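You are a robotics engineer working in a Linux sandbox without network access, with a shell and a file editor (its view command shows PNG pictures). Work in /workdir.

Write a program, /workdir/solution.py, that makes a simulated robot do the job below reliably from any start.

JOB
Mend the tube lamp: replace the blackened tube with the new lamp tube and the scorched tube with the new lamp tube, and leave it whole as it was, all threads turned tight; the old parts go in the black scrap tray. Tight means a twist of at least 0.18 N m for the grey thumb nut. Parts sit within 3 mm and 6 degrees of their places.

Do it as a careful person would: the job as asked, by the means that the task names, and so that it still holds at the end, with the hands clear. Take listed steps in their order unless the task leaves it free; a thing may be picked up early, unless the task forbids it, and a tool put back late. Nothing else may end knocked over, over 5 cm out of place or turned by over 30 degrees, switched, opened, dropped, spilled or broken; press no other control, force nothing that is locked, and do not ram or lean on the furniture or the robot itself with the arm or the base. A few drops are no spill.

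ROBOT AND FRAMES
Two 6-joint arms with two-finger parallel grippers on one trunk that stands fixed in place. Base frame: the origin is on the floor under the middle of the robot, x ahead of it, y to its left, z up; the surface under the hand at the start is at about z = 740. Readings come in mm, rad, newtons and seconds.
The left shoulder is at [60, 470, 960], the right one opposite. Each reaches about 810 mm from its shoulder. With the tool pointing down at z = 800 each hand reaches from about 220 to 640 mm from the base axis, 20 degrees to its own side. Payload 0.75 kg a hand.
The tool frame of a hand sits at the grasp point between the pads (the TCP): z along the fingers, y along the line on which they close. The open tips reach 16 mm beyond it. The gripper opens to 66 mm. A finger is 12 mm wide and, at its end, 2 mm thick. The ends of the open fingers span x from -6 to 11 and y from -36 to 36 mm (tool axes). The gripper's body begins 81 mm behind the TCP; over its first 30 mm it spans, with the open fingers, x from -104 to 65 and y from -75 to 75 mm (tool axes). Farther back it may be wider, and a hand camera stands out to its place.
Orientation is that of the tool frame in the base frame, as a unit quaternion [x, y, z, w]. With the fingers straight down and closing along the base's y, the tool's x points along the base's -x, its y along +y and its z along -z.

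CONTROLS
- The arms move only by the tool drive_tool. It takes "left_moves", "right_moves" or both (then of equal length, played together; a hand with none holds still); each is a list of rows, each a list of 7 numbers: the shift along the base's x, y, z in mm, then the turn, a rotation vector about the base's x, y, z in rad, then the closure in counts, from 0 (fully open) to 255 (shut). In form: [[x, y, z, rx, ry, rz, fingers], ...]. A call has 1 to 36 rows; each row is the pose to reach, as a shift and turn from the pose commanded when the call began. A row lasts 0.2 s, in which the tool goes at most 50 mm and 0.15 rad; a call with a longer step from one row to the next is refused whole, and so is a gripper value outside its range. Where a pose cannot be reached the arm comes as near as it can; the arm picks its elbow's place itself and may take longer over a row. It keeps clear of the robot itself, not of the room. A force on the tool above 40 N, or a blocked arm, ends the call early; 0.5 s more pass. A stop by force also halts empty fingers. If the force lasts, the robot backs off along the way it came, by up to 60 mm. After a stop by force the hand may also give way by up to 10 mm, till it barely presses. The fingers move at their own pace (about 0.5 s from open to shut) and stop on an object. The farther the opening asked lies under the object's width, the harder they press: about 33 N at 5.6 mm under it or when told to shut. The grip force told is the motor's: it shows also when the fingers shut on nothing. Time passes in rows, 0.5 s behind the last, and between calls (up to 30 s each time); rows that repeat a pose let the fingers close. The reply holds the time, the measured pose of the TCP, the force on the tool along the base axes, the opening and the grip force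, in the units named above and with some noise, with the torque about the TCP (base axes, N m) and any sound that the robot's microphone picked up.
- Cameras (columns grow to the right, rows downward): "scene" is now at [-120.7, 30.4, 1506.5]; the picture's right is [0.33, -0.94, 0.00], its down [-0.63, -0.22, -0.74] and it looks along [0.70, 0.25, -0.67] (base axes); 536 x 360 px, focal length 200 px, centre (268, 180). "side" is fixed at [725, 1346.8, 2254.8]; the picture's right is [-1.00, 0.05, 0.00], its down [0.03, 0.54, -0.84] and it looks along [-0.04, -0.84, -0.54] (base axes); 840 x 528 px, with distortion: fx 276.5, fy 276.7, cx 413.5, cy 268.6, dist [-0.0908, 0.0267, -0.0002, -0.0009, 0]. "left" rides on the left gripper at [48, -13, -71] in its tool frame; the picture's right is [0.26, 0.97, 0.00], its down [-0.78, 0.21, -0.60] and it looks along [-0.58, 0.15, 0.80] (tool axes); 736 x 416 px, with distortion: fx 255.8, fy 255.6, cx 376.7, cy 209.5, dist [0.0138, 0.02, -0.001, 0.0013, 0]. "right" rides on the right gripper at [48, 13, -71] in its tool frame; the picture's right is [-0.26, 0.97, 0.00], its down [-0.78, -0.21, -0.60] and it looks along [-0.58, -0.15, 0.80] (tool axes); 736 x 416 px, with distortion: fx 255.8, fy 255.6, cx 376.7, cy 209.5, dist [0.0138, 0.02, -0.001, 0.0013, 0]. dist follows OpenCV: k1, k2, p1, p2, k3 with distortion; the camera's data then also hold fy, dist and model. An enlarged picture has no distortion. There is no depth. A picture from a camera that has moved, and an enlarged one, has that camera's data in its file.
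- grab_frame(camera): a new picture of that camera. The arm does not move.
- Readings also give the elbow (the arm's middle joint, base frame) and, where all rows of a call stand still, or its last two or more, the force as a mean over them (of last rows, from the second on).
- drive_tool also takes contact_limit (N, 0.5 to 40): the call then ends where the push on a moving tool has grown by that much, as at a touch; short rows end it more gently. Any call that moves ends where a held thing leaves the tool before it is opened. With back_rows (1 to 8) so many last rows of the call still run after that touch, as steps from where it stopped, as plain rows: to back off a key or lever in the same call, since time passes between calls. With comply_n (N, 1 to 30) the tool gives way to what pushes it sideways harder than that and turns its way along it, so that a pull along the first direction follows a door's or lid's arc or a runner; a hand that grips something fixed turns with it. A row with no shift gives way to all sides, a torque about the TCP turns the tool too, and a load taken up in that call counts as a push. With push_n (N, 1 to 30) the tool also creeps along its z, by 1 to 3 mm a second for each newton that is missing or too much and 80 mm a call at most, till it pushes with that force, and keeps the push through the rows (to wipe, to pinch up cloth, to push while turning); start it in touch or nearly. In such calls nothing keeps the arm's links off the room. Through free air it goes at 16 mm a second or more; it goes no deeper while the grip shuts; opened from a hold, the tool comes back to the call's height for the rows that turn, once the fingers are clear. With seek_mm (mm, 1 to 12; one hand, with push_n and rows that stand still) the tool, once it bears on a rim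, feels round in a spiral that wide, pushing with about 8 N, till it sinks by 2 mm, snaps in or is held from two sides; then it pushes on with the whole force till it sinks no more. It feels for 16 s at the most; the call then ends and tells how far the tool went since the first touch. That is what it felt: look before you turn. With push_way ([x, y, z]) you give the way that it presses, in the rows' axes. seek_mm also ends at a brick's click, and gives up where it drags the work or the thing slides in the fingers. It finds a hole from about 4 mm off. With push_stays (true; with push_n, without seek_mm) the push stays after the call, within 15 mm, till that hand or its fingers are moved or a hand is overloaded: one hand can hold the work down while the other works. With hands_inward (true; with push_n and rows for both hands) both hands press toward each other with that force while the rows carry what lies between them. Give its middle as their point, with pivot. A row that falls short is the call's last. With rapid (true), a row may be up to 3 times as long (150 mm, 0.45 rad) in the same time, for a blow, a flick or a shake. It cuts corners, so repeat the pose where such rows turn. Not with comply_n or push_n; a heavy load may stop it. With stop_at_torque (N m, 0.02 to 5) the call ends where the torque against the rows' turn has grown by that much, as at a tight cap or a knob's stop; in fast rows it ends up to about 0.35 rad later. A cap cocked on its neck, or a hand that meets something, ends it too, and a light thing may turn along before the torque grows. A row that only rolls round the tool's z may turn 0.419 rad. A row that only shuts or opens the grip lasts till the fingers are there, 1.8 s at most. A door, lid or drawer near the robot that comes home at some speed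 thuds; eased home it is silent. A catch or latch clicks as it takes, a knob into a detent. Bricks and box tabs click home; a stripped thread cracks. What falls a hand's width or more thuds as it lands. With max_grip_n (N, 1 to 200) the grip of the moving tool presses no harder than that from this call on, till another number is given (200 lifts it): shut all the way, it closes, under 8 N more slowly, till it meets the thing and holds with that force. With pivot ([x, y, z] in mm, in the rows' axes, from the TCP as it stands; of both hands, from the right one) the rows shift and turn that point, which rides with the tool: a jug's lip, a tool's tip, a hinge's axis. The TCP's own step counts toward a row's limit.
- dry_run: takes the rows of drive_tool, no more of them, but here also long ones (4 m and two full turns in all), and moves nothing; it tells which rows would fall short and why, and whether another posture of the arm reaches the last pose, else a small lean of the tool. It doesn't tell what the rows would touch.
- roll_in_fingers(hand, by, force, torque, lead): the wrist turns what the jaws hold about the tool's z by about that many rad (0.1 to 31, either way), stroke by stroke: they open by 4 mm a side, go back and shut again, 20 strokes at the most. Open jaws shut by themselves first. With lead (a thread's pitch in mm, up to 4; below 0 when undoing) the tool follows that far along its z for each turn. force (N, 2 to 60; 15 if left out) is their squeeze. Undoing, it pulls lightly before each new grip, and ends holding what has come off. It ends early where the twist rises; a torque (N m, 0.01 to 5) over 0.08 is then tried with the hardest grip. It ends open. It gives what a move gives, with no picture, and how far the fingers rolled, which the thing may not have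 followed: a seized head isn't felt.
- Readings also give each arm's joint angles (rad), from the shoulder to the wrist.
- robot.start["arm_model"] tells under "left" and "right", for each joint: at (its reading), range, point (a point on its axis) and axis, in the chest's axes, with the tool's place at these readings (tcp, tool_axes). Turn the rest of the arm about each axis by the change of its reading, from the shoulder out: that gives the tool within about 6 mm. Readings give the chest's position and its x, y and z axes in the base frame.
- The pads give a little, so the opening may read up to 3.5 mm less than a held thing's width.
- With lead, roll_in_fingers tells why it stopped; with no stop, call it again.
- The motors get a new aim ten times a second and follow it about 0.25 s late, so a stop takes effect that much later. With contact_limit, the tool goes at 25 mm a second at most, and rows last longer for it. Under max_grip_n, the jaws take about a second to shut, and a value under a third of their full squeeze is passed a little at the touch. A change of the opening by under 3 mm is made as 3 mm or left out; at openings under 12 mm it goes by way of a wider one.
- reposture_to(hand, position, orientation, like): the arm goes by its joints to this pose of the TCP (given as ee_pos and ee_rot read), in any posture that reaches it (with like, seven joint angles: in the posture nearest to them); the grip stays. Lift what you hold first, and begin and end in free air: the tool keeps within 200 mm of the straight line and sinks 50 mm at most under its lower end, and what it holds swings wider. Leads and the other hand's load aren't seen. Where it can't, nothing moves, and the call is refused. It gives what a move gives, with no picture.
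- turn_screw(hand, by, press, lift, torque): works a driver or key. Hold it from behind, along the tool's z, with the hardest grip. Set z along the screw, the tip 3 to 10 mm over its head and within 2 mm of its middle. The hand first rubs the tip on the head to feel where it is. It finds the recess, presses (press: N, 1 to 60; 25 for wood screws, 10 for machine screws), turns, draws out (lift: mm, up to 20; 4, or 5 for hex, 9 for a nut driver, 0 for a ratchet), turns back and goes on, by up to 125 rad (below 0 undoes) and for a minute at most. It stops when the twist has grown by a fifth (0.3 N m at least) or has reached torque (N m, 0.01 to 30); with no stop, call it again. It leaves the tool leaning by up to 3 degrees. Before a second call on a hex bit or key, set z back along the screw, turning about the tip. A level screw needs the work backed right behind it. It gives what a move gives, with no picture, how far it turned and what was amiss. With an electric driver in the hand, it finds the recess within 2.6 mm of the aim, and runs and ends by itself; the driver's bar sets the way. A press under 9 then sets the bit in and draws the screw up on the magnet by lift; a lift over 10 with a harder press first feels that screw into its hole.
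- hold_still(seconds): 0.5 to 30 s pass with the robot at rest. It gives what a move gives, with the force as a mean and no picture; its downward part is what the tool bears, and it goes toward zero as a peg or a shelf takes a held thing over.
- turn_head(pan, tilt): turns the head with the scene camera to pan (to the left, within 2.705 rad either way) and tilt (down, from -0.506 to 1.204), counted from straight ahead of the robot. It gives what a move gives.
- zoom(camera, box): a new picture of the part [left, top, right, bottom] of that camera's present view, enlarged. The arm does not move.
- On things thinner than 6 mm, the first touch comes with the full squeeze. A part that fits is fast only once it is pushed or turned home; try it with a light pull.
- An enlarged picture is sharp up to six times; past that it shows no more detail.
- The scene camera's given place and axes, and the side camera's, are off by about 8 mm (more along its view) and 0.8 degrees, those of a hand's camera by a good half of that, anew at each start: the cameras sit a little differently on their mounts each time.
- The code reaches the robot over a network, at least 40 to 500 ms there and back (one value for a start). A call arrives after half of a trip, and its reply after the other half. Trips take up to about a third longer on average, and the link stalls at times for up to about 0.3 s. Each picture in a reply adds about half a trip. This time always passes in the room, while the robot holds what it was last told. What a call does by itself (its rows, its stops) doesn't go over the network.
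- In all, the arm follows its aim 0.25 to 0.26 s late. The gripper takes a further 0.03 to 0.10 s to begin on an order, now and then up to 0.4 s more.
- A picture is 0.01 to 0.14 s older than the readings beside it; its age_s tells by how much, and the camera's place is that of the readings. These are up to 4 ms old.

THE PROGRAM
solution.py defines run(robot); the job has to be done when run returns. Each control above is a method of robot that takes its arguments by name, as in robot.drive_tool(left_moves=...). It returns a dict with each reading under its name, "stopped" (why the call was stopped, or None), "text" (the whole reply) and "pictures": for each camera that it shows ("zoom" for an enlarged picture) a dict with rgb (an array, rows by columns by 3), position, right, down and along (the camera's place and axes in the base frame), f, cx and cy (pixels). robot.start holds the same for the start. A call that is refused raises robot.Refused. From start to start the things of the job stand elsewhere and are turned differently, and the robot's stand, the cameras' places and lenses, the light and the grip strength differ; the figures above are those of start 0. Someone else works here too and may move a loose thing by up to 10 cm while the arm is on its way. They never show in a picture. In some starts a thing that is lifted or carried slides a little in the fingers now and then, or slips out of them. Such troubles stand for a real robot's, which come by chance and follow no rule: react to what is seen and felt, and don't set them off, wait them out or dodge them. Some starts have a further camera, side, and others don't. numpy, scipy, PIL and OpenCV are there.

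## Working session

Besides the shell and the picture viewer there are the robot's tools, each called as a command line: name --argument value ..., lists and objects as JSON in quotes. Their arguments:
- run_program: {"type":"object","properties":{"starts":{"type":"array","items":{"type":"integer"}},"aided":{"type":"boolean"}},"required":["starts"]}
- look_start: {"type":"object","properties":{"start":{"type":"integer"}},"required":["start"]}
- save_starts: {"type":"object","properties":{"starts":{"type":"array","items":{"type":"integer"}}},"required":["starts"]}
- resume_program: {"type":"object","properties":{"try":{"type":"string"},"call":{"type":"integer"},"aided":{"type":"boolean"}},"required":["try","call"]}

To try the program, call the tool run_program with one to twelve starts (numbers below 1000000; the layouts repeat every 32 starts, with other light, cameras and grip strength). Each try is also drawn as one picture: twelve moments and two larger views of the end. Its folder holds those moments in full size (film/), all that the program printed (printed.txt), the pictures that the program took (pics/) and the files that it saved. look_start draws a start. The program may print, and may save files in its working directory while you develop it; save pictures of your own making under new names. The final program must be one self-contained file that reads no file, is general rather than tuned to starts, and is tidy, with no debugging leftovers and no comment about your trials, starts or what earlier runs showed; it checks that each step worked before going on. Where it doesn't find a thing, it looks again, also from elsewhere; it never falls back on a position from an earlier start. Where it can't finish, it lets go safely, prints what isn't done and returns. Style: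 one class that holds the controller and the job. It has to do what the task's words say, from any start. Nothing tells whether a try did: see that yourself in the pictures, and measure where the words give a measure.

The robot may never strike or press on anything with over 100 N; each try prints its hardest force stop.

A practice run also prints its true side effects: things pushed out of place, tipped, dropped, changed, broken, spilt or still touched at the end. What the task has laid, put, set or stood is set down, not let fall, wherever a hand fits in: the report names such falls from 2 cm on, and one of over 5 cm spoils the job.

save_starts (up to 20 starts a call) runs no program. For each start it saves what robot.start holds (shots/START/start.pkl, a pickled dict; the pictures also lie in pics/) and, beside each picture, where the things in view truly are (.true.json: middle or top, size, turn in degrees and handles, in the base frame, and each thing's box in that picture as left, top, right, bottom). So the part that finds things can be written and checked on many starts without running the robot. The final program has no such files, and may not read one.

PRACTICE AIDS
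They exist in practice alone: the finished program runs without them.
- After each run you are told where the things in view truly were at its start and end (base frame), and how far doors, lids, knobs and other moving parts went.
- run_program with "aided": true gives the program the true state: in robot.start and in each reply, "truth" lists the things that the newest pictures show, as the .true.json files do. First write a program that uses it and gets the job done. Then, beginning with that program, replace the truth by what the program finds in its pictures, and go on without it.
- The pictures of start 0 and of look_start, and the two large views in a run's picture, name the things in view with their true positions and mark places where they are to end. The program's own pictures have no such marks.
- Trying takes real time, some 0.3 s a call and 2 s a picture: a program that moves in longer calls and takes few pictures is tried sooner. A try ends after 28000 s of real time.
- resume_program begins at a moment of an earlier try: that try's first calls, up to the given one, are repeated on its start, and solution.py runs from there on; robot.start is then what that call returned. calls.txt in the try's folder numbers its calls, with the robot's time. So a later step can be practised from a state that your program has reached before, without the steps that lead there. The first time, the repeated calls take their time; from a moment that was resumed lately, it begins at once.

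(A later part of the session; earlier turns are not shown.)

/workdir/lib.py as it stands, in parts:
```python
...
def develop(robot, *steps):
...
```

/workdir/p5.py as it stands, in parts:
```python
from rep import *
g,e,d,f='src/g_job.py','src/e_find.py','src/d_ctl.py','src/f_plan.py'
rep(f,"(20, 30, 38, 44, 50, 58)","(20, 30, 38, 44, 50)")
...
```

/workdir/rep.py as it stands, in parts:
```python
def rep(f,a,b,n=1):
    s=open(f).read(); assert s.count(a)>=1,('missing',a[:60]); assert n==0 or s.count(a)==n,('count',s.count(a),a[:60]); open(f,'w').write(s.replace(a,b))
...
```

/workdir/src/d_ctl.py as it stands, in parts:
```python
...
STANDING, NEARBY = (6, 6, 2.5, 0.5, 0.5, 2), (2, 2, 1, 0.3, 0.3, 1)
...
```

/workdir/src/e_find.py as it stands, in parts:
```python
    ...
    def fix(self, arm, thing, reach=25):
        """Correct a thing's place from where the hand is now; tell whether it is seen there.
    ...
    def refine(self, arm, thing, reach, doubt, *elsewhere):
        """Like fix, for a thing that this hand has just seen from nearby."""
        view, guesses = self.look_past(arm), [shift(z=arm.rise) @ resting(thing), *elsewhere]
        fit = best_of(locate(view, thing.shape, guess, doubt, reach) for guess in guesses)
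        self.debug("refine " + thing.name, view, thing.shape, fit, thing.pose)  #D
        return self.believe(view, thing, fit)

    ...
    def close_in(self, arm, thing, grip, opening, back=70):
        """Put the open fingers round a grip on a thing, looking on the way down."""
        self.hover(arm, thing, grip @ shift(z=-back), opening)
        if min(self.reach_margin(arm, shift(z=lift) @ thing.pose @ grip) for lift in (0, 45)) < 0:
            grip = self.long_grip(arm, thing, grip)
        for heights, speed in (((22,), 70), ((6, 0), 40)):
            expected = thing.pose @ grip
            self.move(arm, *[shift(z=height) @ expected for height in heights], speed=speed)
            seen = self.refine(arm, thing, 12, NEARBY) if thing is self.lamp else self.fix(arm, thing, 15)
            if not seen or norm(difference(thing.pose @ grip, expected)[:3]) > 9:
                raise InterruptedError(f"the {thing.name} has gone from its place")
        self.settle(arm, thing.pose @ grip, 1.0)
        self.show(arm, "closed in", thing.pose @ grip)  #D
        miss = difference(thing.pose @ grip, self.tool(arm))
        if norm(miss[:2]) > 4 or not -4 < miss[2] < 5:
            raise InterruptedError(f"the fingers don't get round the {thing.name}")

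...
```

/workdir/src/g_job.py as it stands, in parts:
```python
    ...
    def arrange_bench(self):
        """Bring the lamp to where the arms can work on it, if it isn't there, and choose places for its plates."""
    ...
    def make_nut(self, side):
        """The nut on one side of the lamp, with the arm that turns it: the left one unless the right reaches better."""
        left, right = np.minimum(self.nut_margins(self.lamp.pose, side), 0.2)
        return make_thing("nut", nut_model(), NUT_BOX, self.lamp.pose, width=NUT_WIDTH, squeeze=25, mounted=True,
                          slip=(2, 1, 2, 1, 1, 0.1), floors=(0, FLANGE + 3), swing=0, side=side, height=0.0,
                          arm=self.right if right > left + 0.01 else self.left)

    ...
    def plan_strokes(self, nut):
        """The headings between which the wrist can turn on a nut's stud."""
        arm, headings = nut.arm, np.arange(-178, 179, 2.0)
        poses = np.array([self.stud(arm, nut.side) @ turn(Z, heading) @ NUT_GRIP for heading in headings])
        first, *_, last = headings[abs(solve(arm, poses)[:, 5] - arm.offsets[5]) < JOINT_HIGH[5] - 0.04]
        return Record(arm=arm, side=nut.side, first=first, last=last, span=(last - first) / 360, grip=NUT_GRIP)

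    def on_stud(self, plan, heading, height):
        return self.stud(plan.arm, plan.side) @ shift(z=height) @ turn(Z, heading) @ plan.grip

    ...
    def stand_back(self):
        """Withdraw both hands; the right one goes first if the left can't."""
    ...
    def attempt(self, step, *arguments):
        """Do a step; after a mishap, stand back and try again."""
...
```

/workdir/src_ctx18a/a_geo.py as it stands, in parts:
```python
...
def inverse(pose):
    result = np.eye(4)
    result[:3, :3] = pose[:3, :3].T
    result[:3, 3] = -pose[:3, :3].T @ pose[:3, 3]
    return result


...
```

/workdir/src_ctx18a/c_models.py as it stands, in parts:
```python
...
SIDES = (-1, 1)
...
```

View /workdir/v/a.png

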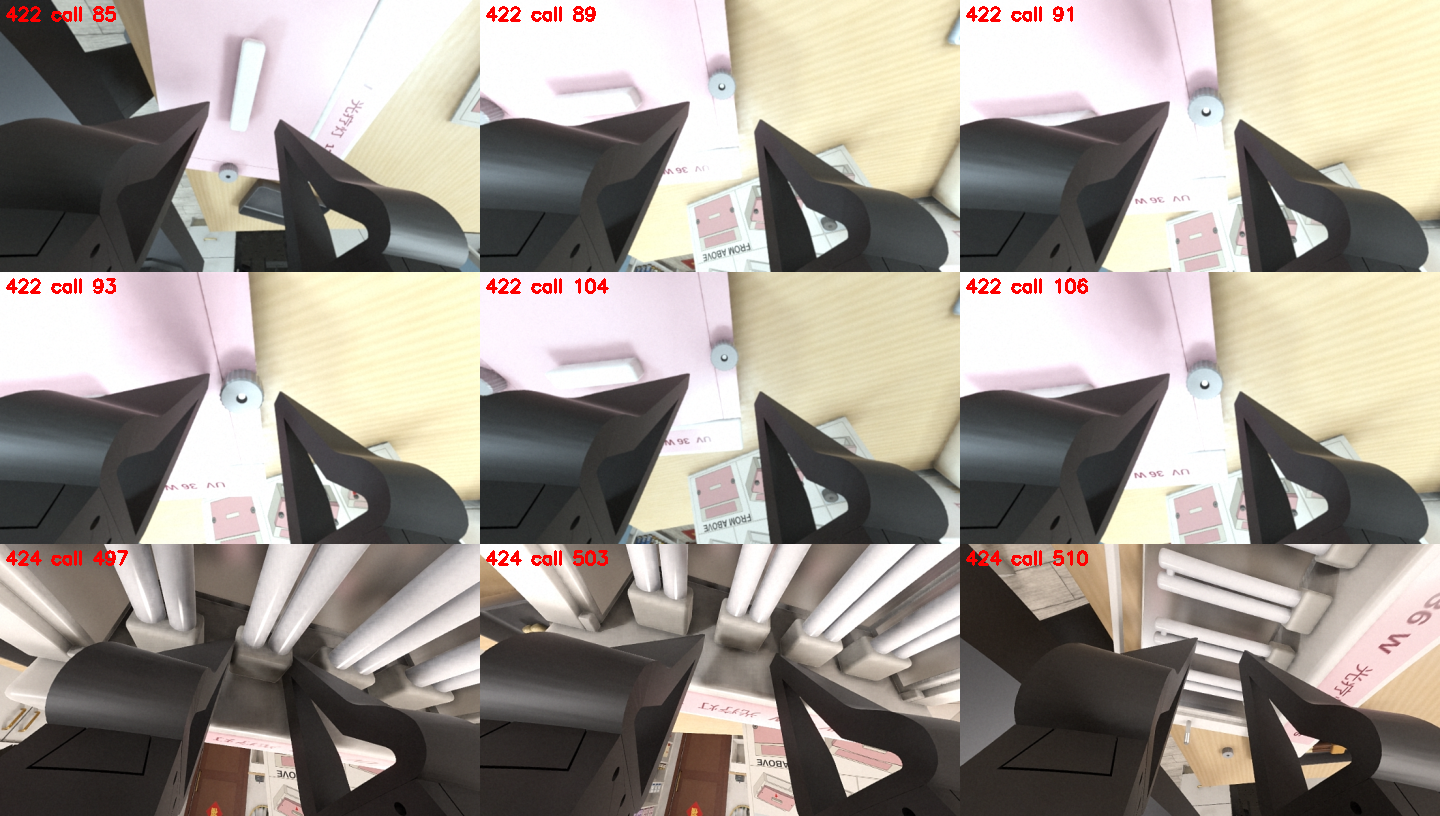

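```bash
cd /workdir && cat mk.sh dev/all.py dev/x92.py; sed -n 1,200p dev/devlib.py; sed -n 1,283p src/b_vision.py
```

```text
#!/bin/bash
# usage: mk.sh dev/xN.py [state.pkl] -> solution.py with dev tail
cat src/[a-y]_*.py dev/devlib.py > lib.py; cp lib.py solution.py
if [ -n "$2" ]; then python3 -c "
import base64,zlib,sys; print('STATE=%r'%base64.b64encode(zlib.compress(open('$2','rb').read())))" >> solution.py; fi
cat $1 >> solution.py; python3 -m py_compile solution.py
def run(robot):
    develop(robot, lambda m: m.mend())
def close_up(s):
    for plate in (s.reflector, s.hood):
        s.attempt(s.refit_plate, plate)
        s.checkpoint(plate.name)
    nut = max(s.nuts, key=lambda n: stretch(n.arm, s.stud(n.arm, n.side) @ NUT_GRIP))
    stud = s.stud(nut.arm, nut.side)
    push = REACH + 16 - stretch(nut.arm, shift(z=15) @ stud @ NUT_GRIP)
    goal = shift(*push * stud[:3, 0]) @ resting(s.lamp)
    ok = push < 45 and s.lamp_can_slide(goal, s.room()) and s.plate_margins(s.hood, goal).max() > 0.05
    print('INJECT', round(push), ok)
    if ok:
        s.attempt(s.drag_lamp, goal)
    for nut in s.nuts:
        s.attempt(s.refit_nut, nut)
Dev.close_up = close_up
def run(robot):
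    develop(robot, lambda m: m.mend())

# ---- dev only
import pickle, time, sys, contextlib, traceback, base64, zlib
np.set_printoptions(precision=1, suppress=True, linewidth=190)
def draw(view, items, sc=1):
    im = cv2.resize(cv2.cvtColor(view.picture['rgb'], cv2.COLOR_RGB2BGR), None, fx=sc, fy=sc, interpolation=cv2.INTER_CUBIC)
    for shape, pose in items:
        s = project(view, shape, pose)
        if not len(s.spots): continue
        find_edges(view, s, 3); miss = abs(s.found - (s.spots * s.normal).sum(1)[:, None]); good = ((miss < 1.3) & (s.belief > 0)).any(1)
        for p, g, c in zip(s.spots, good, s.clear):
            if c: cv2.circle(im, tuple(np.int32(((p + .5) * sc - .5) * 16)), 13, (0, 170, 0) if g else (0, 0, 255), -1, cv2.LINE_AA, 4)
    return im
class Dev(Mender):
    def __init__(s, robot):
        s.truth = robot.start.get('truth'); s.ncall = 0; s.log = []; s.moves = []
        class Tap:
            start = robot.start
            Refused = robot.Refused
            def __getattr__(t, name):
                def f(**k):
                    s.ncall += 1
                    r = getattr(robot, name)(**k)
                    if r.get('truth'): s.truth = r['truth']
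                    extra = [l for l in r['text'].split('\n') if not l.startswith(('time_s', 'left_', 'right_', 'chest', 'head pan', 'picture', 'stops so far')) and 'joints allow' not in l and l.strip()]
                    if extra and name != 'grab_frame': print(f'    <{s.ncall}>', ' '.join(extra)[:200])
                    return r
                return f
        super().__init__(Tap())
    def look(s, arm, masked=True):
        v = super().look(arm, masked)
        v.n = s.ncall
        p = {k: x for k, x in v.picture.items() if k != 'rgb'}
        s.log.append(dict(n=s.ncall, arm=arm.name, q=v.q, offsets=arm.offsets.copy(), camera=arm.camera.copy(), width=v.width, picture=p, held=arm.held if arm.thing else None, lamp=s.lamp and s.lamp.pose, items=[]))
        return v
    def note(s, arm, goal, free):
        r = s.reading
        s.moves.append(dict(n=s.ncall, arm=arm.name, q=s.joints(arm), goal=goal, cmd=arm.command.copy(), way=arm.way.copy(), free=free, F=r[arm.name + '_wrist_force'], T=r[arm.name + '_torque']))
    def debug(s, tag, view, shape, fit, before):
        d = inverse(before @ shift(*shape.centre)) @ fit.pose @ shift(*shape.centre)
        print(f'  [{view.n}] {view.arm.name[0]} {tag} share {fit.share:.2f} sup {fit.support:.0f} sc {fit.score:.0f} cov {fit.cover:.2f} sp {max(fit.spread[:2]):.1f} moved', d[:3, 3], np.degrees(rotvec(d)))
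        for e in s.log:
            if e['n'] == view.n: e['items'].append((tag, inverse(view.pose) @ fit.pose))
        cv2.imwrite(f'd{view.n:04d}_{tag.replace(" ", "_")}.jpg', draw(view, [(shape, fit.pose)]))
    def show(s, arm, tag='', frame=np.eye(4)):
        r = s.reading; T = inverse(frame) @ s.tool(arm); h = arm.name
        print(f"[{s.ncall}] {h[0]} {tag} t={r['time_s']:.0f} p={T[:3,3]} F={np.array(r[h+'_wrist_force'])} Tz={r[h+'_torque'][2]} w={r[h+'_gripper_width']} f={r[h+'_finger_force']}")
    def tubes(s, tag, name='lamp tube'):
        if s.truth is None: return
        T = s.truth or []
        L = [t for t in T if t['name'] == 'tube lamp']
        print('   TRUTH', tag, L and (L[0]['centre'], L[0]['yaw']), L and [(apply(inverse(shift(*L[0]['centre']) @ turn(Z, L[0]['yaw'])), t['centre']).round().tolist(), t['yaw'], t['tilt']) for t in T if t['name'] == name])
    def checkpoint(s, name):
        st = {k: v for k, v in s.__dict__.items() if k not in ('robot', 'reading', 'views', 'moves', 'log', 'truth', 'replies')}
        pickle.dump(st, open(f'state_{name}.pkl', 'wb')); print('CHECKPOINT', name, s.ncall, s.reading['time_s'])
    def restore(s):
        n = s.ncall; s.__dict__.update(pickle.loads(zlib.decompress(base64.b64decode(STATE)))); s.ncall += n
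        for t in [s.lamp, s.hood, s.reflector, s.stock, s.scrap, *getattr(s, 'nuts', [])]:
            if t: vars(t).update({**vars(make_thing('', 0, 0, t.pose)), **vars(t)})
        for p in (s.hood, s.reflector):
            if p: p.slopes, p.share, p.shape = SLOPES, 0.68, (hood_model if p is s.hood else reflector_model)()
        for t in [s.lamp, s.stock, s.scrap, *s.nuts, *s.loose]:
            if t: vars(t.shape).setdefault('plain', np.zeros((0, 3)))
        for p in (s.hood, s.reflector):
            if p: p.bare.plain = p.covered.plain = np.zeros((0, 3))
        for a in s.arms: a.parked = hand([290, -560 * a.sign, 1060], 0)
        if s.reflector: s.reflector.way, s.hood.way, s.reflector.capture, s.hood.capture = REFLECTOR_WAY, HOOD_WAY, 1.4, 2.4
    def dump(s):
        pickle.dump(dict(views=s.log, moves=s.moves), open('log.pkl', 'wb'))
def develop(robot, *steps):
    with open('out.txt', 'w', buffering=1) as out, contextlib.redirect_stdout(out):
        m = Dev(robot)
        try:
            if 'STATE' in globals(): m.restore()
            for step in steps:
                step(m) if callable(step) else (getattr(m, step)(), m.checkpoint(step))
            print('ALL DONE')
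        except Exception: traceback.print_exc(file=out)
        finally: m.dump()


# ---------------------------------------------------------------- edge models and pictures

def edge(points, along, faces, radius=0.0, kind="edge"):
    """Samples of one edge. kind: edge, seam (a dark line), rim (dark to its left) or outline (of a cylinder)."""
    points = np.array(points, float)
    spread, fill = partial(np.full, points.shape, dtype=float), partial(np.full, len(points))
    return dict(points=points, along=spread(along), face1=spread(faces[0]), face2=spread(faces[-1]),
                radius=fill(float(radius)), pitch=fill(np.linalg.norm(np.diff(points, axis=0), axis=1).mean()),
                seam=fill(kind == "seam"), rim=fill(kind == "rim"), outline=fill(kind == "outline"))


def line(start, end, faces, count, **options):
    start, end = np.array(start, float), np.array(end, float)
    steps = (np.arange(count)[:, None] + 0.5) / count
    return edge(start + steps * (end - start), unit(end - start), faces, **options)


def ring(centre, radius, count, end=0):
    """A level circle; with end, the part of an upright cylinder's top (1) or foot (-1) that lies on its outline."""
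    angles = np.arange(count) * 2 * np.pi / count
    radial = np.c_[np.cos(angles), np.sin(angles), 0 * angles]
    return edge(centre + radius * radial, np.cross(Z, radial), [end * Z, radial] if end else [Z], 0.01 * abs(end))


def model(edges, solids=(), centre=(0, 0, 0), plain=()):
    """solids: boxes that hide edges; plain: points of the thing's face that show no edges."""
    fields = {key: np.concatenate([e[key] for e in edges]) for key in edges[0]}
    return Record(solids=[np.array(s, float) for s in solids], centre=np.array(centre, float),
                  plain=np.reshape(plain, (-1, 3)), **fields)


def hidden(points, eye, solids):
    sight = eye - points
    sight[abs(sight) < 1e-6] = 1e-6
    length = np.linalg.norm(sight, axis=1)
    result = np.zeros(len(points), bool)
    for low, high in solids:
        a, b = (low + 0.7 - points) / sight, (high - 0.7 - points) / sight
        enter, leave = np.minimum(a, b).max(1), np.maximum(a, b).min(1)
        result |= (leave > np.maximum(enter, 0)) & (enter < 1) & (leave * length > 1.5)
    return result


def seen_from(shape, eye):
    """The model's edge points as they appear from an eye, and which of them show."""
    sight = unit(eye - shape.points)
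    a, b = (sight * shape.face1).sum(1), (sight * shape.face2).sum(1)
    outward = unit(np.cross(sight, shape.along))
    outward *= np.where(((shape.face1 + shape.face2) * outward).sum(1) < 0, -1, 1)[:, None]
    shows = np.where(shape.radius != 0, (np.minimum(a, b) < 0.1) & (np.maximum(a, b) > -0.1),
                     np.maximum(a, b) > 0.08) | shape.outline
    points = shape.points + outward * shape.radius[:, None]
    return points, shows & ~hidden(points, eye, shape.solids)


def make_view(picture, pose):
    image = cv2.GaussianBlur(np.ascontiguousarray(picture["rgb"], np.uint8), (0, 0), 0.8)
    return Record(pose=pose, image=image, size=np.array(image.shape[1::-1]),
                  focal=np.array([picture["f"], picture.get("fy", picture["f"])], float),
                  centre=np.array([picture["cx"], picture["cy"]]) - 0.5,
                  lens=np.array(picture.get("dist", np.zeros(5)), float),
                  blocked=np.zeros(image.shape[:2], np.uint8))


def pixels(view, points):
    local = apply(inverse(view.pose), points)
    depth = np.maximum(local[..., 2], 2.0)
    x, y, k = local[..., 0] / depth, local[..., 1] / depth, view.lens
    r = np.minimum(x * x + y * y, 4)
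    scale = 1 + r * (k[0] + r * k[1])
    return np.stack([x * scale + 2 * k[2] * x * y + k[3] * (r + 2 * x * x),
                     y * scale + k[2] * (r + 2 * y * y) + 2 * k[3] * x * y], -1) * view.focal + view.centre


def in_picture(view, spots, margin=4):
    return ((spots > margin) & (spots < view.size - 1 - margin)).all(-1)


def is_clear(view, spots):
    cells = np.clip(spots, 0, view.size - 1).astype(int)
    return in_picture(view, spots) & (view.blocked[cells[..., 1], cells[..., 0]] == 0)


def block(view, points):
    """Mark what the convex hull of the points covers in a view."""
    spots = np.clip(pixels(view, points), -20000, 20000)
    cv2.fillConvexPoly(view.blocked, cv2.convexHull(spots.astype(np.int32)), 1)


def project(view, shape, pose):
    points, shows = seen_from(shape, apply(inverse(pose), view.pose[:3, 3]))
    world = apply(pose, points)
    depth = apply(inverse(view.pose), world)[:, 2]
    spots = pixels(view, world)
    tangent = pixels(view, world + shape.along @ pose[:3, :3].T) - spots
    length = np.linalg.norm(tangent, axis=1)
    index = np.flatnonzero(shows & (depth > 20) & (length * depth > 0.2 * view.focal[0]) & in_picture(view, spots))
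    return Record(total=shows.sum(), points=points[index], spots=spots[index], clear=is_clear(view, spots[index]),
                  normal=unit(tangent[index])[:, ::-1] * [-1, 1], seam=shape.seam[index], rim=shape.rim[index],
                  weight=np.minimum(1, length * shape.pitch / 5)[index])


def find_edges(view, samples, reach):
    """The four strongest edges across each sample: their places along its normal, and a belief in each."""
    steps = np.arange(-reach - 2, reach + 3)
    grid = (samples.spots[:, None] + steps[:, None] * samples.normal[:, None]).astype(np.float32)
    side = (samples.normal[:, None, ::-1] * [1, -1]).astype(np.float32)
    profile = np.mean([cv2.remap(view.image, grid + k * side, None, cv2.INTER_LINEAR, borderMode=cv2.BORDER_REPLICATE)
                       for k in (-3, -1.5, 0, 1.5, 3)], axis=0, dtype=np.float32)
    blocked = cv2.remap(view.blocked, grid, None, cv2.INTER_NEAREST, borderValue=1)[:, 2:-2]
    grey = np.pad(profile.mean(2), ((0, 0), (1, 1)), "edge")
    strength = np.where(samples.seam[:, None], np.minimum(grey[:, 4:], grey[:, :-4]) - grey[:, 2:-2],
                        np.linalg.norm(profile[:, 2:] - profile[:, :-2], axis=2) / 2)
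    strength = np.where(samples.rim[:, None], grey[:, 3:-1] - grey[:, 1:-3] - 8, strength)
    a, b, c = strength[:, :-2], strength[:, 1:-1], strength[:, 2:]
    peaks = np.where((b >= a) & (b > c) & (b > 2) & (blocked == 0), b, 0) * samples.clear[:, None]
    places = steps[2:-2] + 0.5 * (a - c) / np.minimum(a - 2 * b + c, -1e-6)
    best = np.argsort(-peaks, axis=1)[:, :4]
    peaks = np.take_along_axis(peaks, best, 1)
    samples.found = (samples.spots * samples.normal).sum(1)[:, None] + np.take_along_axis(places, best, 1)
    samples.belief = peaks / (peaks + 5)
    samples.washed_out = profile.min((1, 2)) > 240


def track(views, shape, guess, doubt, reaches=(14, 7, 4, 3), start=None):
    """Fit a model's pose to the edges in the views. doubt: mm and degrees along the model's axes.

    The result tells the share of the edges in view that match, and how much of the whole model they cover."""
    prior = np.diag(1 / np.r_[doubt[:3], np.radians(doubt[3:])] ** 2)
    pose = guess if start is None else start
    offset = about(-shape.centre, inverse(guess) @ pose)
    x = np.r_[offset[:3, 3], rotvec(offset)]
    for reach in reaches:
        used = [(view, project(view, shape, pose)) for view in views]
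        used = [(view, s) for view, s in used if s.clear.sum() > 3]
        if not used:
            return Record(pose=guess, score=0.0, share=0.0, support=0.0, cover=0.0, spread=np.array(doubt))
        for view, s in used:
            find_edges(view, s, reach)
        for blur in np.geomspace(reach * 0.6, max(reach * 0.22, 0.7), 5):
            matrix, pull = prior.copy(), -prior @ x
            for view, s in used:
                probes = s.points + np.vstack([np.zeros(3), 0.1 * np.eye(3)])[:, None]
                across = (pixels(view, apply(pose, probes)) * s.normal).sum(2)
                slope = (across[1:] - across[0]).T / 0.1
                s.rows = np.c_[slope, np.cross(s.points - shape.centre, slope)]
                s.miss = s.found - across[0][:, None]
                match = s.belief * np.exp(-0.5 * (s.miss / blur) ** 2)
                s.match = match / (match.sum(1)[:, None] + 0.15)
                weight = 0.3 * s.weight / blur ** 2
                matrix += s.rows.T @ (s.rows * (weight * s.match.sum(1))[:, None])
                pull += s.rows.T @ (weight * (s.match * s.miss).sum(1))
            x = x + np.linalg.solve(matrix, pull)
            pose = guess @ about(shape.centre, shift(*x[:3]) @ rotation(x[3:]))
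    match = np.concatenate([s.match.max(1) for _, s in used])
    weight = np.concatenate([s.weight * s.clear for _, s in used])
    weight[np.concatenate([s.washed_out for _, s in used]) & (match < 0.5)] *= 0.25
    support = weight @ (match > 0.5)
    return Record(pose=pose, score=weight @ (1.5 * match - 0.5) - 0.5 * x @ prior @ x, support=support,
                  share=support / weight.sum(), cover=(match > 0.5).sum() / sum(s.total for _, s in used),
                  spread=np.sqrt(np.diag(np.linalg.inv(matrix))) * [1, 1, 1, 57.3, 57.3, 57.3])


def edge_maps(image, blocked, blur):
    """For eight directions, how much of an edge with that normal lies near each pixel."""
    gx, gy = cv2.Sobel(image, cv2.CV_32F, 1, 0) / 8, cv2.Sobel(image, cv2.CV_32F, 0, 1) / 8
    total = np.sqrt((gx ** 2 + gy ** 2).sum(2))
    maps = []
    for angle in np.arange(8) * np.pi / 8:
        part = np.linalg.norm(gx * np.float32(np.cos(angle)) + gy * np.float32(np.sin(angle)), axis=2)
        part = np.where((part > 0.93 * total) & (blocked == 0), part / (part + 6), 0).astype(np.float32)
        maps.append(cv2.GaussianBlur(cv2.dilate(part, np.ones((3, 3))), (0, 0), blur))
    return np.array(maps)


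def direction_bins(normals):
    return np.round(np.arctan2(normals[:, 1], normals[:, 0]) / np.pi * 8).astype(int) % 8


def peaks_of(score, count, apart=9):
    rows, columns = np.nonzero(score == cv2.dilate(score, np.ones((apart, apart))))
    order = np.argsort(-score[rows, columns])[:count]
    return list(zip(rows[order], columns[order]))


def best_of(fits):
    return max(fits, key=lambda fit: fit.score, default=None)


def locate(view, shape, guess, doubt, reach=30, swing=False):
    """Like track, but first slides the model over the picture by up to `reach` pixels.

    With swing, the camera's own turn is in doubt as well as the thing's place."""
    maps = np.pad(edge_maps(view.image, view.blocked, 2), ((0, 0), (reach, reach), (reach, reach)))
    eye, centre = view.pose[:3, 3], apply(guess, shape.centre)
    sight, leeway = unit(centre - eye), guess[:3, :3] * doubt[:3]
    slope = (pixels(view, centre + 0.01 * leeway.T) - pixels(view, centre)).T / 0.01
    gain = leeway @ np.linalg.pinv(slope)
    depth_step = sight * min(10, 1 / norm(np.linalg.solve(leeway, sight)))
    starts = []
    for nearer in (0, -1, 1):
        for spin in (0, -doubt[5], doubt[5]):
            base = shift(*nearer * depth_step) @ guess @ about(shape.centre, turn(Z, spin))
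            s = project(view, shape, base)
            score = np.zeros((2 * reach + 1, 2 * reach + 1), np.float32)
            for (u, v), k, weight in zip(s.spots.astype(int) + reach, direction_bins(s.normal), s.weight):
                score += weight * maps[k, v - reach:v + reach + 1, u - reach:u + reach + 1]
            for v, u in peaks_of(score, 3):
                slide = gain @ [u - reach, v - reach]
                starts.append((score[v, u], shift(*slide) @ base))
                if swing:
                    pan = rotation(np.cross(sight, unit(centre + slide - eye)))
                    starts.append((score[v, u], about(eye, pan) @ base))
    starts = [guess] + [pose for _, pose in sorted(starts, key=lambda start: -start[0])[:16 if swing else 8]]
    fit = best_of(track([view], shape, guess, doubt, (8, 4, 3), start) for start in starts)
    return best_of([fit, track([view], shape, guess, doubt, start=fit.pose)])


def top_view(view, height, low, high, cell):
    """The view laid on a level plane: the picture, and where it shows nothing."""
    xs, ys = np.meshgrid(np.arange(low[0], high[0], cell), np.arange(low[1], high[1], cell))
    points = np.dstack([xs, ys, np.full(xs.shape, height)])
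    spots = pixels(view, points)
    steep = unit(view.pose[:3, 3] - points)[..., 2] > 0.5
    shown = is_clear(view, spots) & steep & (apply(inverse(view.pose), points)[..., 2] > 20)
    return cv2.remap(view.image, spots.astype(np.float32), None, cv2.INTER_LINEAR), (~shown).astype(np.uint8)


def search(view, shape, low, high, yaws, cell, count, floor=TABLE):
    """Places where a model might stand on a floor, from a view laid on the plane of its top."""
    level = shape.centre[2]
    points, shows = seen_from(shape, shape.centre + 2000 * Z)
    shows &= (abs(points[:, 2] - level) < 10) & (abs(shape.along[:, 2]) < 0.5)
    margin = int(np.linalg.norm(points[shows, :2], axis=1).max() / cell) + 2
    image, blind = top_view(view, floor + level, np.array(low) - margin * cell, np.array(high) + margin * cell, cell)
    blind = cv2.dilate(blind, np.ones((3, 3)))
    maps = np.where(blind, np.float32(0.08), edge_maps(image, blind, 1.5))
    height, width = np.array(blind.shape) - 2 * margin
    scores = np.zeros((len(yaws), height, width), np.float32)
    for score, yaw in zip(scores, yaws):
        spots = np.round(apply(turn(Z, yaw), points[shows])[:, :2] / cell).astype(int) + margin
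        bins = direction_bins(apply(turn(Z, yaw + 90), shape.along[shows]))
        for (u, v), k, pitch in zip(spots, bins, shape.pitch[shows]):
            score += np.float32(pitch) * maps[k, v:v + height, u:u + width]
    return [shift(low[0] + u * cell, low[1] + v * cell, floor) @ turn(Z, yaws[scores[:, v, u].argmax()])
            for v, u in peaks_of(scores.max(0), count, 5)]


def tint(colours):
    """Redness and yellowness, whatever the brightness."""
    return -np.diff(np.log(np.asarray(colours) + 8.0), axis=-1)


def wood_likeness(views, lamp):
    """For one camera's views laid on the table: near 1 where they show wood, less elsewhere, nan where blind."""
    label = apply(lamp, [[s * 115, y, FLANGE] for s in SIDES for y in (105, 120, 135)])
    white = np.median(tint(np.concatenate([sample(view, label) for view in views] + [[[200] * 3]])), axis=0)
    tints = []
    for view in views:
        view = Record(**{**vars(view), "blocked": view.blocked.copy()})
        block(view, apply(lamp, corners(*LAMP_BOX)))
        image, blind = top_view(view, TABLE, MAP_LOW, MAP_HIGH, MAP_CELL)
        tints.append(np.where((blind | (image.min(2) > 215))[..., None], np.nan, tint(image) - white))
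    tints = np.array(tints, np.float32)
    middle = tints[:, (abs(MAP_POINTS[..., :2] - [450, 150]) < [150, 500]).all(2)].reshape(-1, 2)
    wood = np.median(middle[middle[:, 1] > np.nanmedian(middle[:, 1])], axis=0)
    return (tints @ wood - abs(tints @ [wood[1], -wood[0]])) / (wood @ wood)


def sample(view, points, step=(0, 0)):
    """The colours that a view shows at points, or some pixels beside them."""
    spots = pixels(view, points)
    cells = spots[is_clear(view, spots)].round().astype(int) + step
    return view.image[cells[:, 1], cells[:, 0]].astype(float)


def roughness(view, points):
    """The share of the points at which a view shows an edge."""
    slopes = [sample(view, points, step) - sample(view, points, -step) for step in np.eye(2, dtype=int)]
    return (np.hypot(*slopes).max(1) > 12).sum() / (len(slopes[0]) + 20)
```

```bash
cd /workdir && python3 - <<'E'
from rep import *
rep('src/e_find.py','''seen = self.refine(arm, thing, 12, NEARBY) if thing is self.lamp else self.fix(arm, thing, 15)''','''seen = thing is self.lamp and self.refine(arm, thing, 12, NEARBY) or self.fix(arm, thing, 15)''')
E
cat > dev/x93.py <<'E'
def probe(s):
    s.attempt(s.survey); s.arrange_bench()
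    s.nuts = [s.make_nut(side) for side in SIDES]
    for k in range(2):
      for nut in s.nuts:
        plan = s.plan_strokes(nut)
        def go():
            s.close_in(plan.arm, s.lamp, inverse(s.lamp.pose) @ s.on_stud(plan, 0, 1), 44)
        s.attempt(go); s.stand_back()
def run(robot):
    develop(robot, probe)
E
./mk.sh dev/x93.py
# brightest cameras among recent runs
python3 - <<'E'
import glob,cv2,numpy as np
R=[]
for d in sorted(glob.glob('/workdir/runs/06[1-7]_start*')):
    for cam in ('left','right'):
        P=sorted(glob.glob(d+f'/pics/*_{cam}.png'))[20:60:4]
        if P: R.append((round(float(np.mean([(cv2.imread(f).min(2)>245).mean() for f in P])),3),d[-12:],cam))
print(sorted(R)[::-1][:12])
E
```

```text
[(0.138, '067_start422', 'left'), (0.111, '062_start322', 'left'), (0.1, '064_start338', 'left'), (0.09, '066_start322', 'left'), (0.075, '062_start338', 'left'), (0.06, '065_start413', 'left'), (0.055, '065_start410', 'right'), (0.051, '067_start425', 'left'), (0.047, '066_start413', 'left'), (0.047, '066_start410', 'left'), (0.047, '064_start359', 'right'), (0.046, '066_start297', 'right')]
```

run_program --starts '[422,322,338]' --aided true

```text
start 422: the program ran to its end; ended at 257 s after 150 calls; force stops 0; side effects: none; picture: runs/068_start422/film.png
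truly, at the start (base frame, mm): tube lamp middle [410.0, 55.0, 799.0], turned -92.0 degrees; lamp hood middle [377.0, 56.0, 851.0], turned -92.0 degrees; lamp tube middle [425.0, 581.0, 762.0], turned -95.0 degrees; lamp tube middle [419.0, 523.0, 762.0], turned -95.0 degrees; grey thumb nut middle [381.0, 178.0, 855.0], turned -92.0 degrees; grey thumb nut middle [374.0, -66.0, 855.0], turned -92.0 degrees; black scrap tray top [454.0, -285.0, 744.0], turned -119.0 degrees; black scrap tray middle [454.0, -285.0, 755.0], turned -119.0 degrees
truly, at the end (base frame, mm): tube lamp middle [422.0, 72.0, 799.0], turned -106.0 degrees; lamp hood middle [391.0, 81.0, 851.0], turned -106.0 degrees; lamp tube middle [425.0, 581.0, 762.0], turned -95.0 degrees; lamp tube middle [419.0, 523.0, 762.0], turned -95.0 degrees; grey thumb nut middle [425.0, 198.0, 855.0], turned -106.0 degrees; grey thumb nut middle [356.0, -36.0, 855.0], turned -106.0 degrees; black scrap tray top [454.0, -285.0, 744.0], turned -119.0 degrees; blue tube tray middle [425.0, 552.0, 752.0], turned -95.0 degrees; black scrap tray middle [454.0, -285.0, 755.0], turned -119.0 degrees

start 322: the program ran to its end; ended at 222 s after 130 calls; force stops 0; side effects: none; picture: runs/068_start322/film.png
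truly, at the start (base frame, mm): tube lamp middle [378.0, 172.0, 799.0], turned -93.0 degrees; lamp hood middle [345.0, 174.0, 851.0], turned -93.0 degrees; lamp tube middle [398.0, 477.0, 762.0], turned -90.0 degrees; lamp tube middle [398.0, 419.0, 762.0], turned -90.0 degrees; grey thumb nut middle [351.0, 296.0, 855.0], turned -93.0 degrees; grey thumb nut middle [338.0, 52.0, 855.0], turned -93.0 degrees; black scrap tray top [423.0, -295.0, 744.0], turned -120.0 degrees; black scrap tray middle [423.0, -295.0, 755.0], turned -120.0 degrees; blue tube tray middle [401.0, 448.0, 752.0], turned -90.0 degrees; tube lamp leaflet middle [680.0, 130.0, 873.0], turned -86.0 degrees
truly, at the end (base frame, mm): tube lamp middle [378.0, 172.0, 799.0], turned -93.0 degrees; lamp hood middle [345.0, 174.0, 851.0], turned -93.0 degrees; lamp tube middle [398.0, 477.0, 762.0], turned -90.0 degrees; lamp tube middle [398.0, 419.0, 762.0], turned -90.0 degrees; grey thumb nut middle [351.0, 296.0, 855.0], turned -93.0 degrees; grey thumb nut middle [338.0, 52.0, 855.0], turned -93.0 degrees; black scrap tray top [423.0, -295.0, 744.0], turned -120.0 degrees; blue tube tray middle [401.0, 448.0, 752.0], turned -90.0 degrees; black scrap tray middle [423.0, -295.0, 755.0], turned -120.0 degrees

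start 338: the program ran to its end; ended at 254 s after 150 calls; force stops 0; side effects: none; picture: runs/068_start338/film.png
truly, at the start (base frame, mm): tube lamp middle [439.0, 211.0, 799.0], turned -106.0 degrees; lamp hood middle [407.0, 220.0, 851.0], turned -106.0 degrees; lamp tube middle [458.0, 531.0, 762.0], turned -94.0 degrees; lamp tube middle [454.0, 473.0, 762.0], turned -94.0 degrees; grey thumb nut middle [441.0, 338.0, 855.0], turned -106.0 degrees; grey thumb nut middle [374.0, 103.0, 855.0], turned -106.0 degrees; black scrap tray top [393.0, -259.0, 744.0], turned -107.0 degrees; blue tube tray middle [459.0, 502.0, 752.0], turned -94.0 degrees; black scrap tray middle [393.0, -259.0, 755.0], turned -107.0 degrees; tube lamp leaflet middle [733.0, 184.0, 873.0], turned -91.0 degrees
truly, at the end (base frame, mm): tube lamp middle [386.0, 110.0, 799.0], turned -105.0 degrees; lamp hood middle [354.0, 118.0, 851.0], turned -105.0 degrees; lamp tube middle [458.0, 531.0, 762.0], turned -94.0 degrees; lamp tube middle [454.0, 473.0, 762.0], turned -94.0 degrees; grey thumb nut middle [385.0, 236.0, 855.0], turned -104.0 degrees; grey thumb nut middle [324.0, 0.0, 855.0], turned -105.0 degrees; black scrap tray top [393.0, -259.0, 744.0], turned -107.0 degrees; blue tube tray middle [459.0, 502.0, 752.0], turned -94.0 degrees; black scrap tray middle [393.0, -259.0, 755.0], turned -107.0 degrees
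```

```bash
cd /workdir && cp final_v2.py solution.py; for s in 422 322 338; do echo == $s; grep "lamp share\|Trying" runs/068_start$s/out.txt | cut -c1-150; done
```

```text
== 422
  [71] l fix lamp share 0.81 sup 105 sc 63 cov 0.28 sp 0.6 moved [-0.5 -0.1  0. ] [0.  0.5 0. ]
  [73] l refine lamp share 0.83 sup 95 sc 55 cov 0.25 sp 0.5 moved [ 0.4 -0.  -0.1] [ 0.1 -0.   0. ]
  [75] l refine lamp share 0.79 sup 73 sc 41 cov 0.19 sp 0.9 moved [-0.9 -0.3 -0.1] [-0.1 -0.3  0. ]
  [86] l refine lamp share 0.89 sup 137 sc 89 cov 0.36 sp 0.5 moved [ 1.4  0.6 -0.8] [ 0.3 -0.4  3.9]
  [90] l fix lamp share 0.67 sup 59 sc 25 cov 0.16 sp 0.7 moved [-0.4  0.3  0.5] [ 0.  -0.4  0.3]
  [92] l refine lamp share 0.67 sup 59 sc 26 cov 0.17 sp 1.1 moved [0.2 2.1 0.6] [ 0.4 -0.1  0.2]
  [94] l refine lamp share 0.51 sup 39 sc 9 cov 0.11 sp 1.3 moved [ 0.3 -0.5 -1.3] [-0.6  0.1 -0. ]
  [95] l fix lamp share 0.55 sup 40 sc 12 cov 0.11 sp 2.5 moved [ 0.2 -1.7 -1.6] [-0.4  0.3  0. ]
  [107] r fix lamp share 0.92 sup 214 sc 145 cov 0.62 sp 0.2 moved [-0.8 -2.6  0.4] [-0.  -0.3 -0.3]
  [109] r refine lamp share 0.93 sup 206 sc 141 cov 0.59 sp 0.1 moved [-0.2 -0.3 -0.3] [ 0. -0.  0.]
  [111] r refine lamp share 0.90 sup 166 sc 106 cov 0.47 sp 0.1 moved [-0.5 -0.3  0.2] [ 0.   0.1 -0. ]
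  [122] l fix lamp share 0.74 sup 83 sc 44 cov 0.23 sp 0.5 moved [1.4 3.2 0.7] [-0.2 -0.  -0.1]
  [124] l refine lamp share 0.72 sup 69 sc 32 cov 0.19 sp 1.0 moved [0.  1.6 0.6] [ 0.6 -0.   0.2]
  [126] l refine lamp share 0.66 sup 58 sc 23 cov 0.16 sp 1.1 moved [ 0.2 -0.9 -1.1] [-0.6  0.2 -0. ]
  [137] r fix lamp share 0.94 sup 217 sc 148 cov 0.61 sp 0.2 moved [-0.6 -2.7 -0.1] [ 0.2 -0.2 -0.2]
  [139] r refine lamp share 0.93 sup 206 sc 140 cov 0.59 sp 0.1 moved [-0.5 -1.1 -0.1] [ 0.  -0.   0.2]
  [141] r refine lamp share 0.90 sup 172 sc 110 cov 0.49 sp 0.1 moved [-0.3  0.  -0.1] [ 0.   0.1 -0.1]
== 322
  [71] l fix lamp share 0.83 sup 98 sc 61 cov 0.27 sp 1.1 moved [-0.5 -1.5 -0.6] [-0.   0.1 -0. ]
  [73] l refine lamp share 0.85 sup 106 sc 66 cov 0.30 sp 0.8 moved [0.4 1.  0.1] [-0.1 -0.  -0. ]
  [75] l refine lamp share 0.74 sup 92 sc 50 cov 0.25 sp 0.8 moved [0.1 1.5 0.2] [ 0.5 -0.1  0. ]
  [86] l fix lamp share 0.88 sup 83 sc 50 cov 0.23 sp 0.9 moved [-0.  -0.2 -0.9] [-0.5  0.1 -0.1]
  [88] l refine lamp share 0.72 sup 43 sc 21 cov 0.12 sp 0.9 moved [0.4 2.  1.4] [ 0.6 -0.   0.1]
  [90] l refine lamp share 0.73 sup 35 sc 20 cov 0.10 sp 1.0 moved [-0.5  0.1 -1.1] [-0.4 -0.1 -0. ]
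  [102] l fix lamp share 0.70 sup 73 sc 36 cov 0.20 sp 1.2 moved [-0.2 -2.7  2.4] [ 0.7 -0.3  0.1]
  [104] l refine lamp share 0.71 sup 81 sc 44 cov 0.23 sp 0.9 moved [ 0.1  0.3 -0.5] [-0.4  0.1 -0.1]
  [106] l refine lamp share 0.73 sup 91 sc 49 cov 0.25 sp 0.8 moved [-0.1 -0.1 -1. ] [-0.1  0.1 -0.1]
  [117] l fix lamp share 0.72 sup 60 sc 30 cov 0.16 sp 0.8 moved [ 0.2  8.1 -1.8] [-0.5  0.  -0. ]
  [119] l refine lamp share 0.80 sup 48 sc 27 cov 0.13 sp 0.8 moved [ 0.  -0.4  0. ] [ 0.3 -0.1 -0. ]
  [121] l refine lamp share 0.71 sup 34 sc 17 cov 0.09 sp 1.0 moved [-0.  -1.6  0.3] [ 0.1 -0.1  0.1]
== 338
  [70] l fix lamp share 0.86 sup 131 sc 89 cov 0.34 sp 0.2 moved [-0.1 -0.3 -0.7] [-0.1  0.1  0.2]
  [72] l refine lamp share 0.87 sup 100 sc 64 cov 0.26 sp 0.4 moved [-0.2  0.3  0.5] [ 0.1  0.  -0.1]
  [74] l refine lamp share 0.87 sup 90 sc 58 cov 0.24 sp 0.5 moved [ 0.1 -0.4 -0.3] [-0.   0.  -0.1]
  [84] l refine lamp share 0.87 sup 128 sc 84 cov 0.33 sp 0.2 moved [-0.6  0.1 -0.6] [ 0.3 -0.1  2.2]
  [88] l fix lamp share 0.78 sup 87 sc 51 cov 0.24 sp 1.2 moved [0.3 1.7 2.7] [ 0.8 -0.6  0.2]
  [90] l refine lamp share 0.79 sup 87 sc 46 cov 0.24 sp 0.9 moved [-0.2 -1.4 -1.4] [-1.   0.3  0.1]
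  [92] l refine lamp share 0.86 sup 99 sc 62 cov 0.27 sp 0.8 moved [-0.1 -0.6 -0.1] [-0.  -0.  -0.3]
  [104] l fix lamp share 0.87 sup 101 sc 60 cov 0.28 sp 0.6 moved [-0.4 -0.2 -1.1] [ 0.2  0.3 -0.2]
  [106] l refine lamp share 0.88 sup 69 sc 45 cov 0.19 sp 0.5 moved [ 0.   0.2 -0.5] [ 0.1 -0.2  0.1]
  [108] l refine lamp share 0.72 sup 42 sc 22 cov 0.11 sp 0.6 moved [-0.5  1.   0.3] [0.4 0.  0.3]
  [121] l fix lamp share 0.86 sup 98 sc 60 cov 0.28 sp 1.0 moved [ 0.9 -0.   0.3] [-0.6 -0.   0. ]
  [123] l refine lamp share 0.74 sup 76 sc 36 cov 0.21 sp 1.0 moved [-0.1  0.3  0.1] [0.2 0.1 0.2]
  [125] l refine lamp share 0.88 sup 108 sc 69 cov 0.30 sp 0.8 moved [ 0.2 -0.1  0. ] [-0.1 -0.1 -0.3]
  [137] l fix lamp share 0.91 sup 113 sc 71 cov 0.31 sp 0.6 moved [-0.6 -1.8 -0.5] [ 0.   0.3 -0.3]
  [139] l refine lamp share 0.75 sup 49 sc 27 cov 0.13 sp 0.5 moved [-0.1  0.5 -0.4] [ 0.1 -0.2  0.2]
  [141] l refine lamp share 0.80 sup 49 sc 28 cov 0.13 sp 0.9 moved [ 0.2  0.6 -0.3] [-0. -0.  0.]
```

```bash
cd /workdir && python3 - <<'E'
import cv2,numpy as np
a=[cv2.imread(f'runs/068_start422/{n}.jpg') for n in ('d0090_fix_lamp','d0094_refine_lamp')]
cv2.imwrite('v/a.png',cv2.resize(np.vstack(a),None,fx=1.4,fy=1.4))
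E
```

```text
(no output)
```

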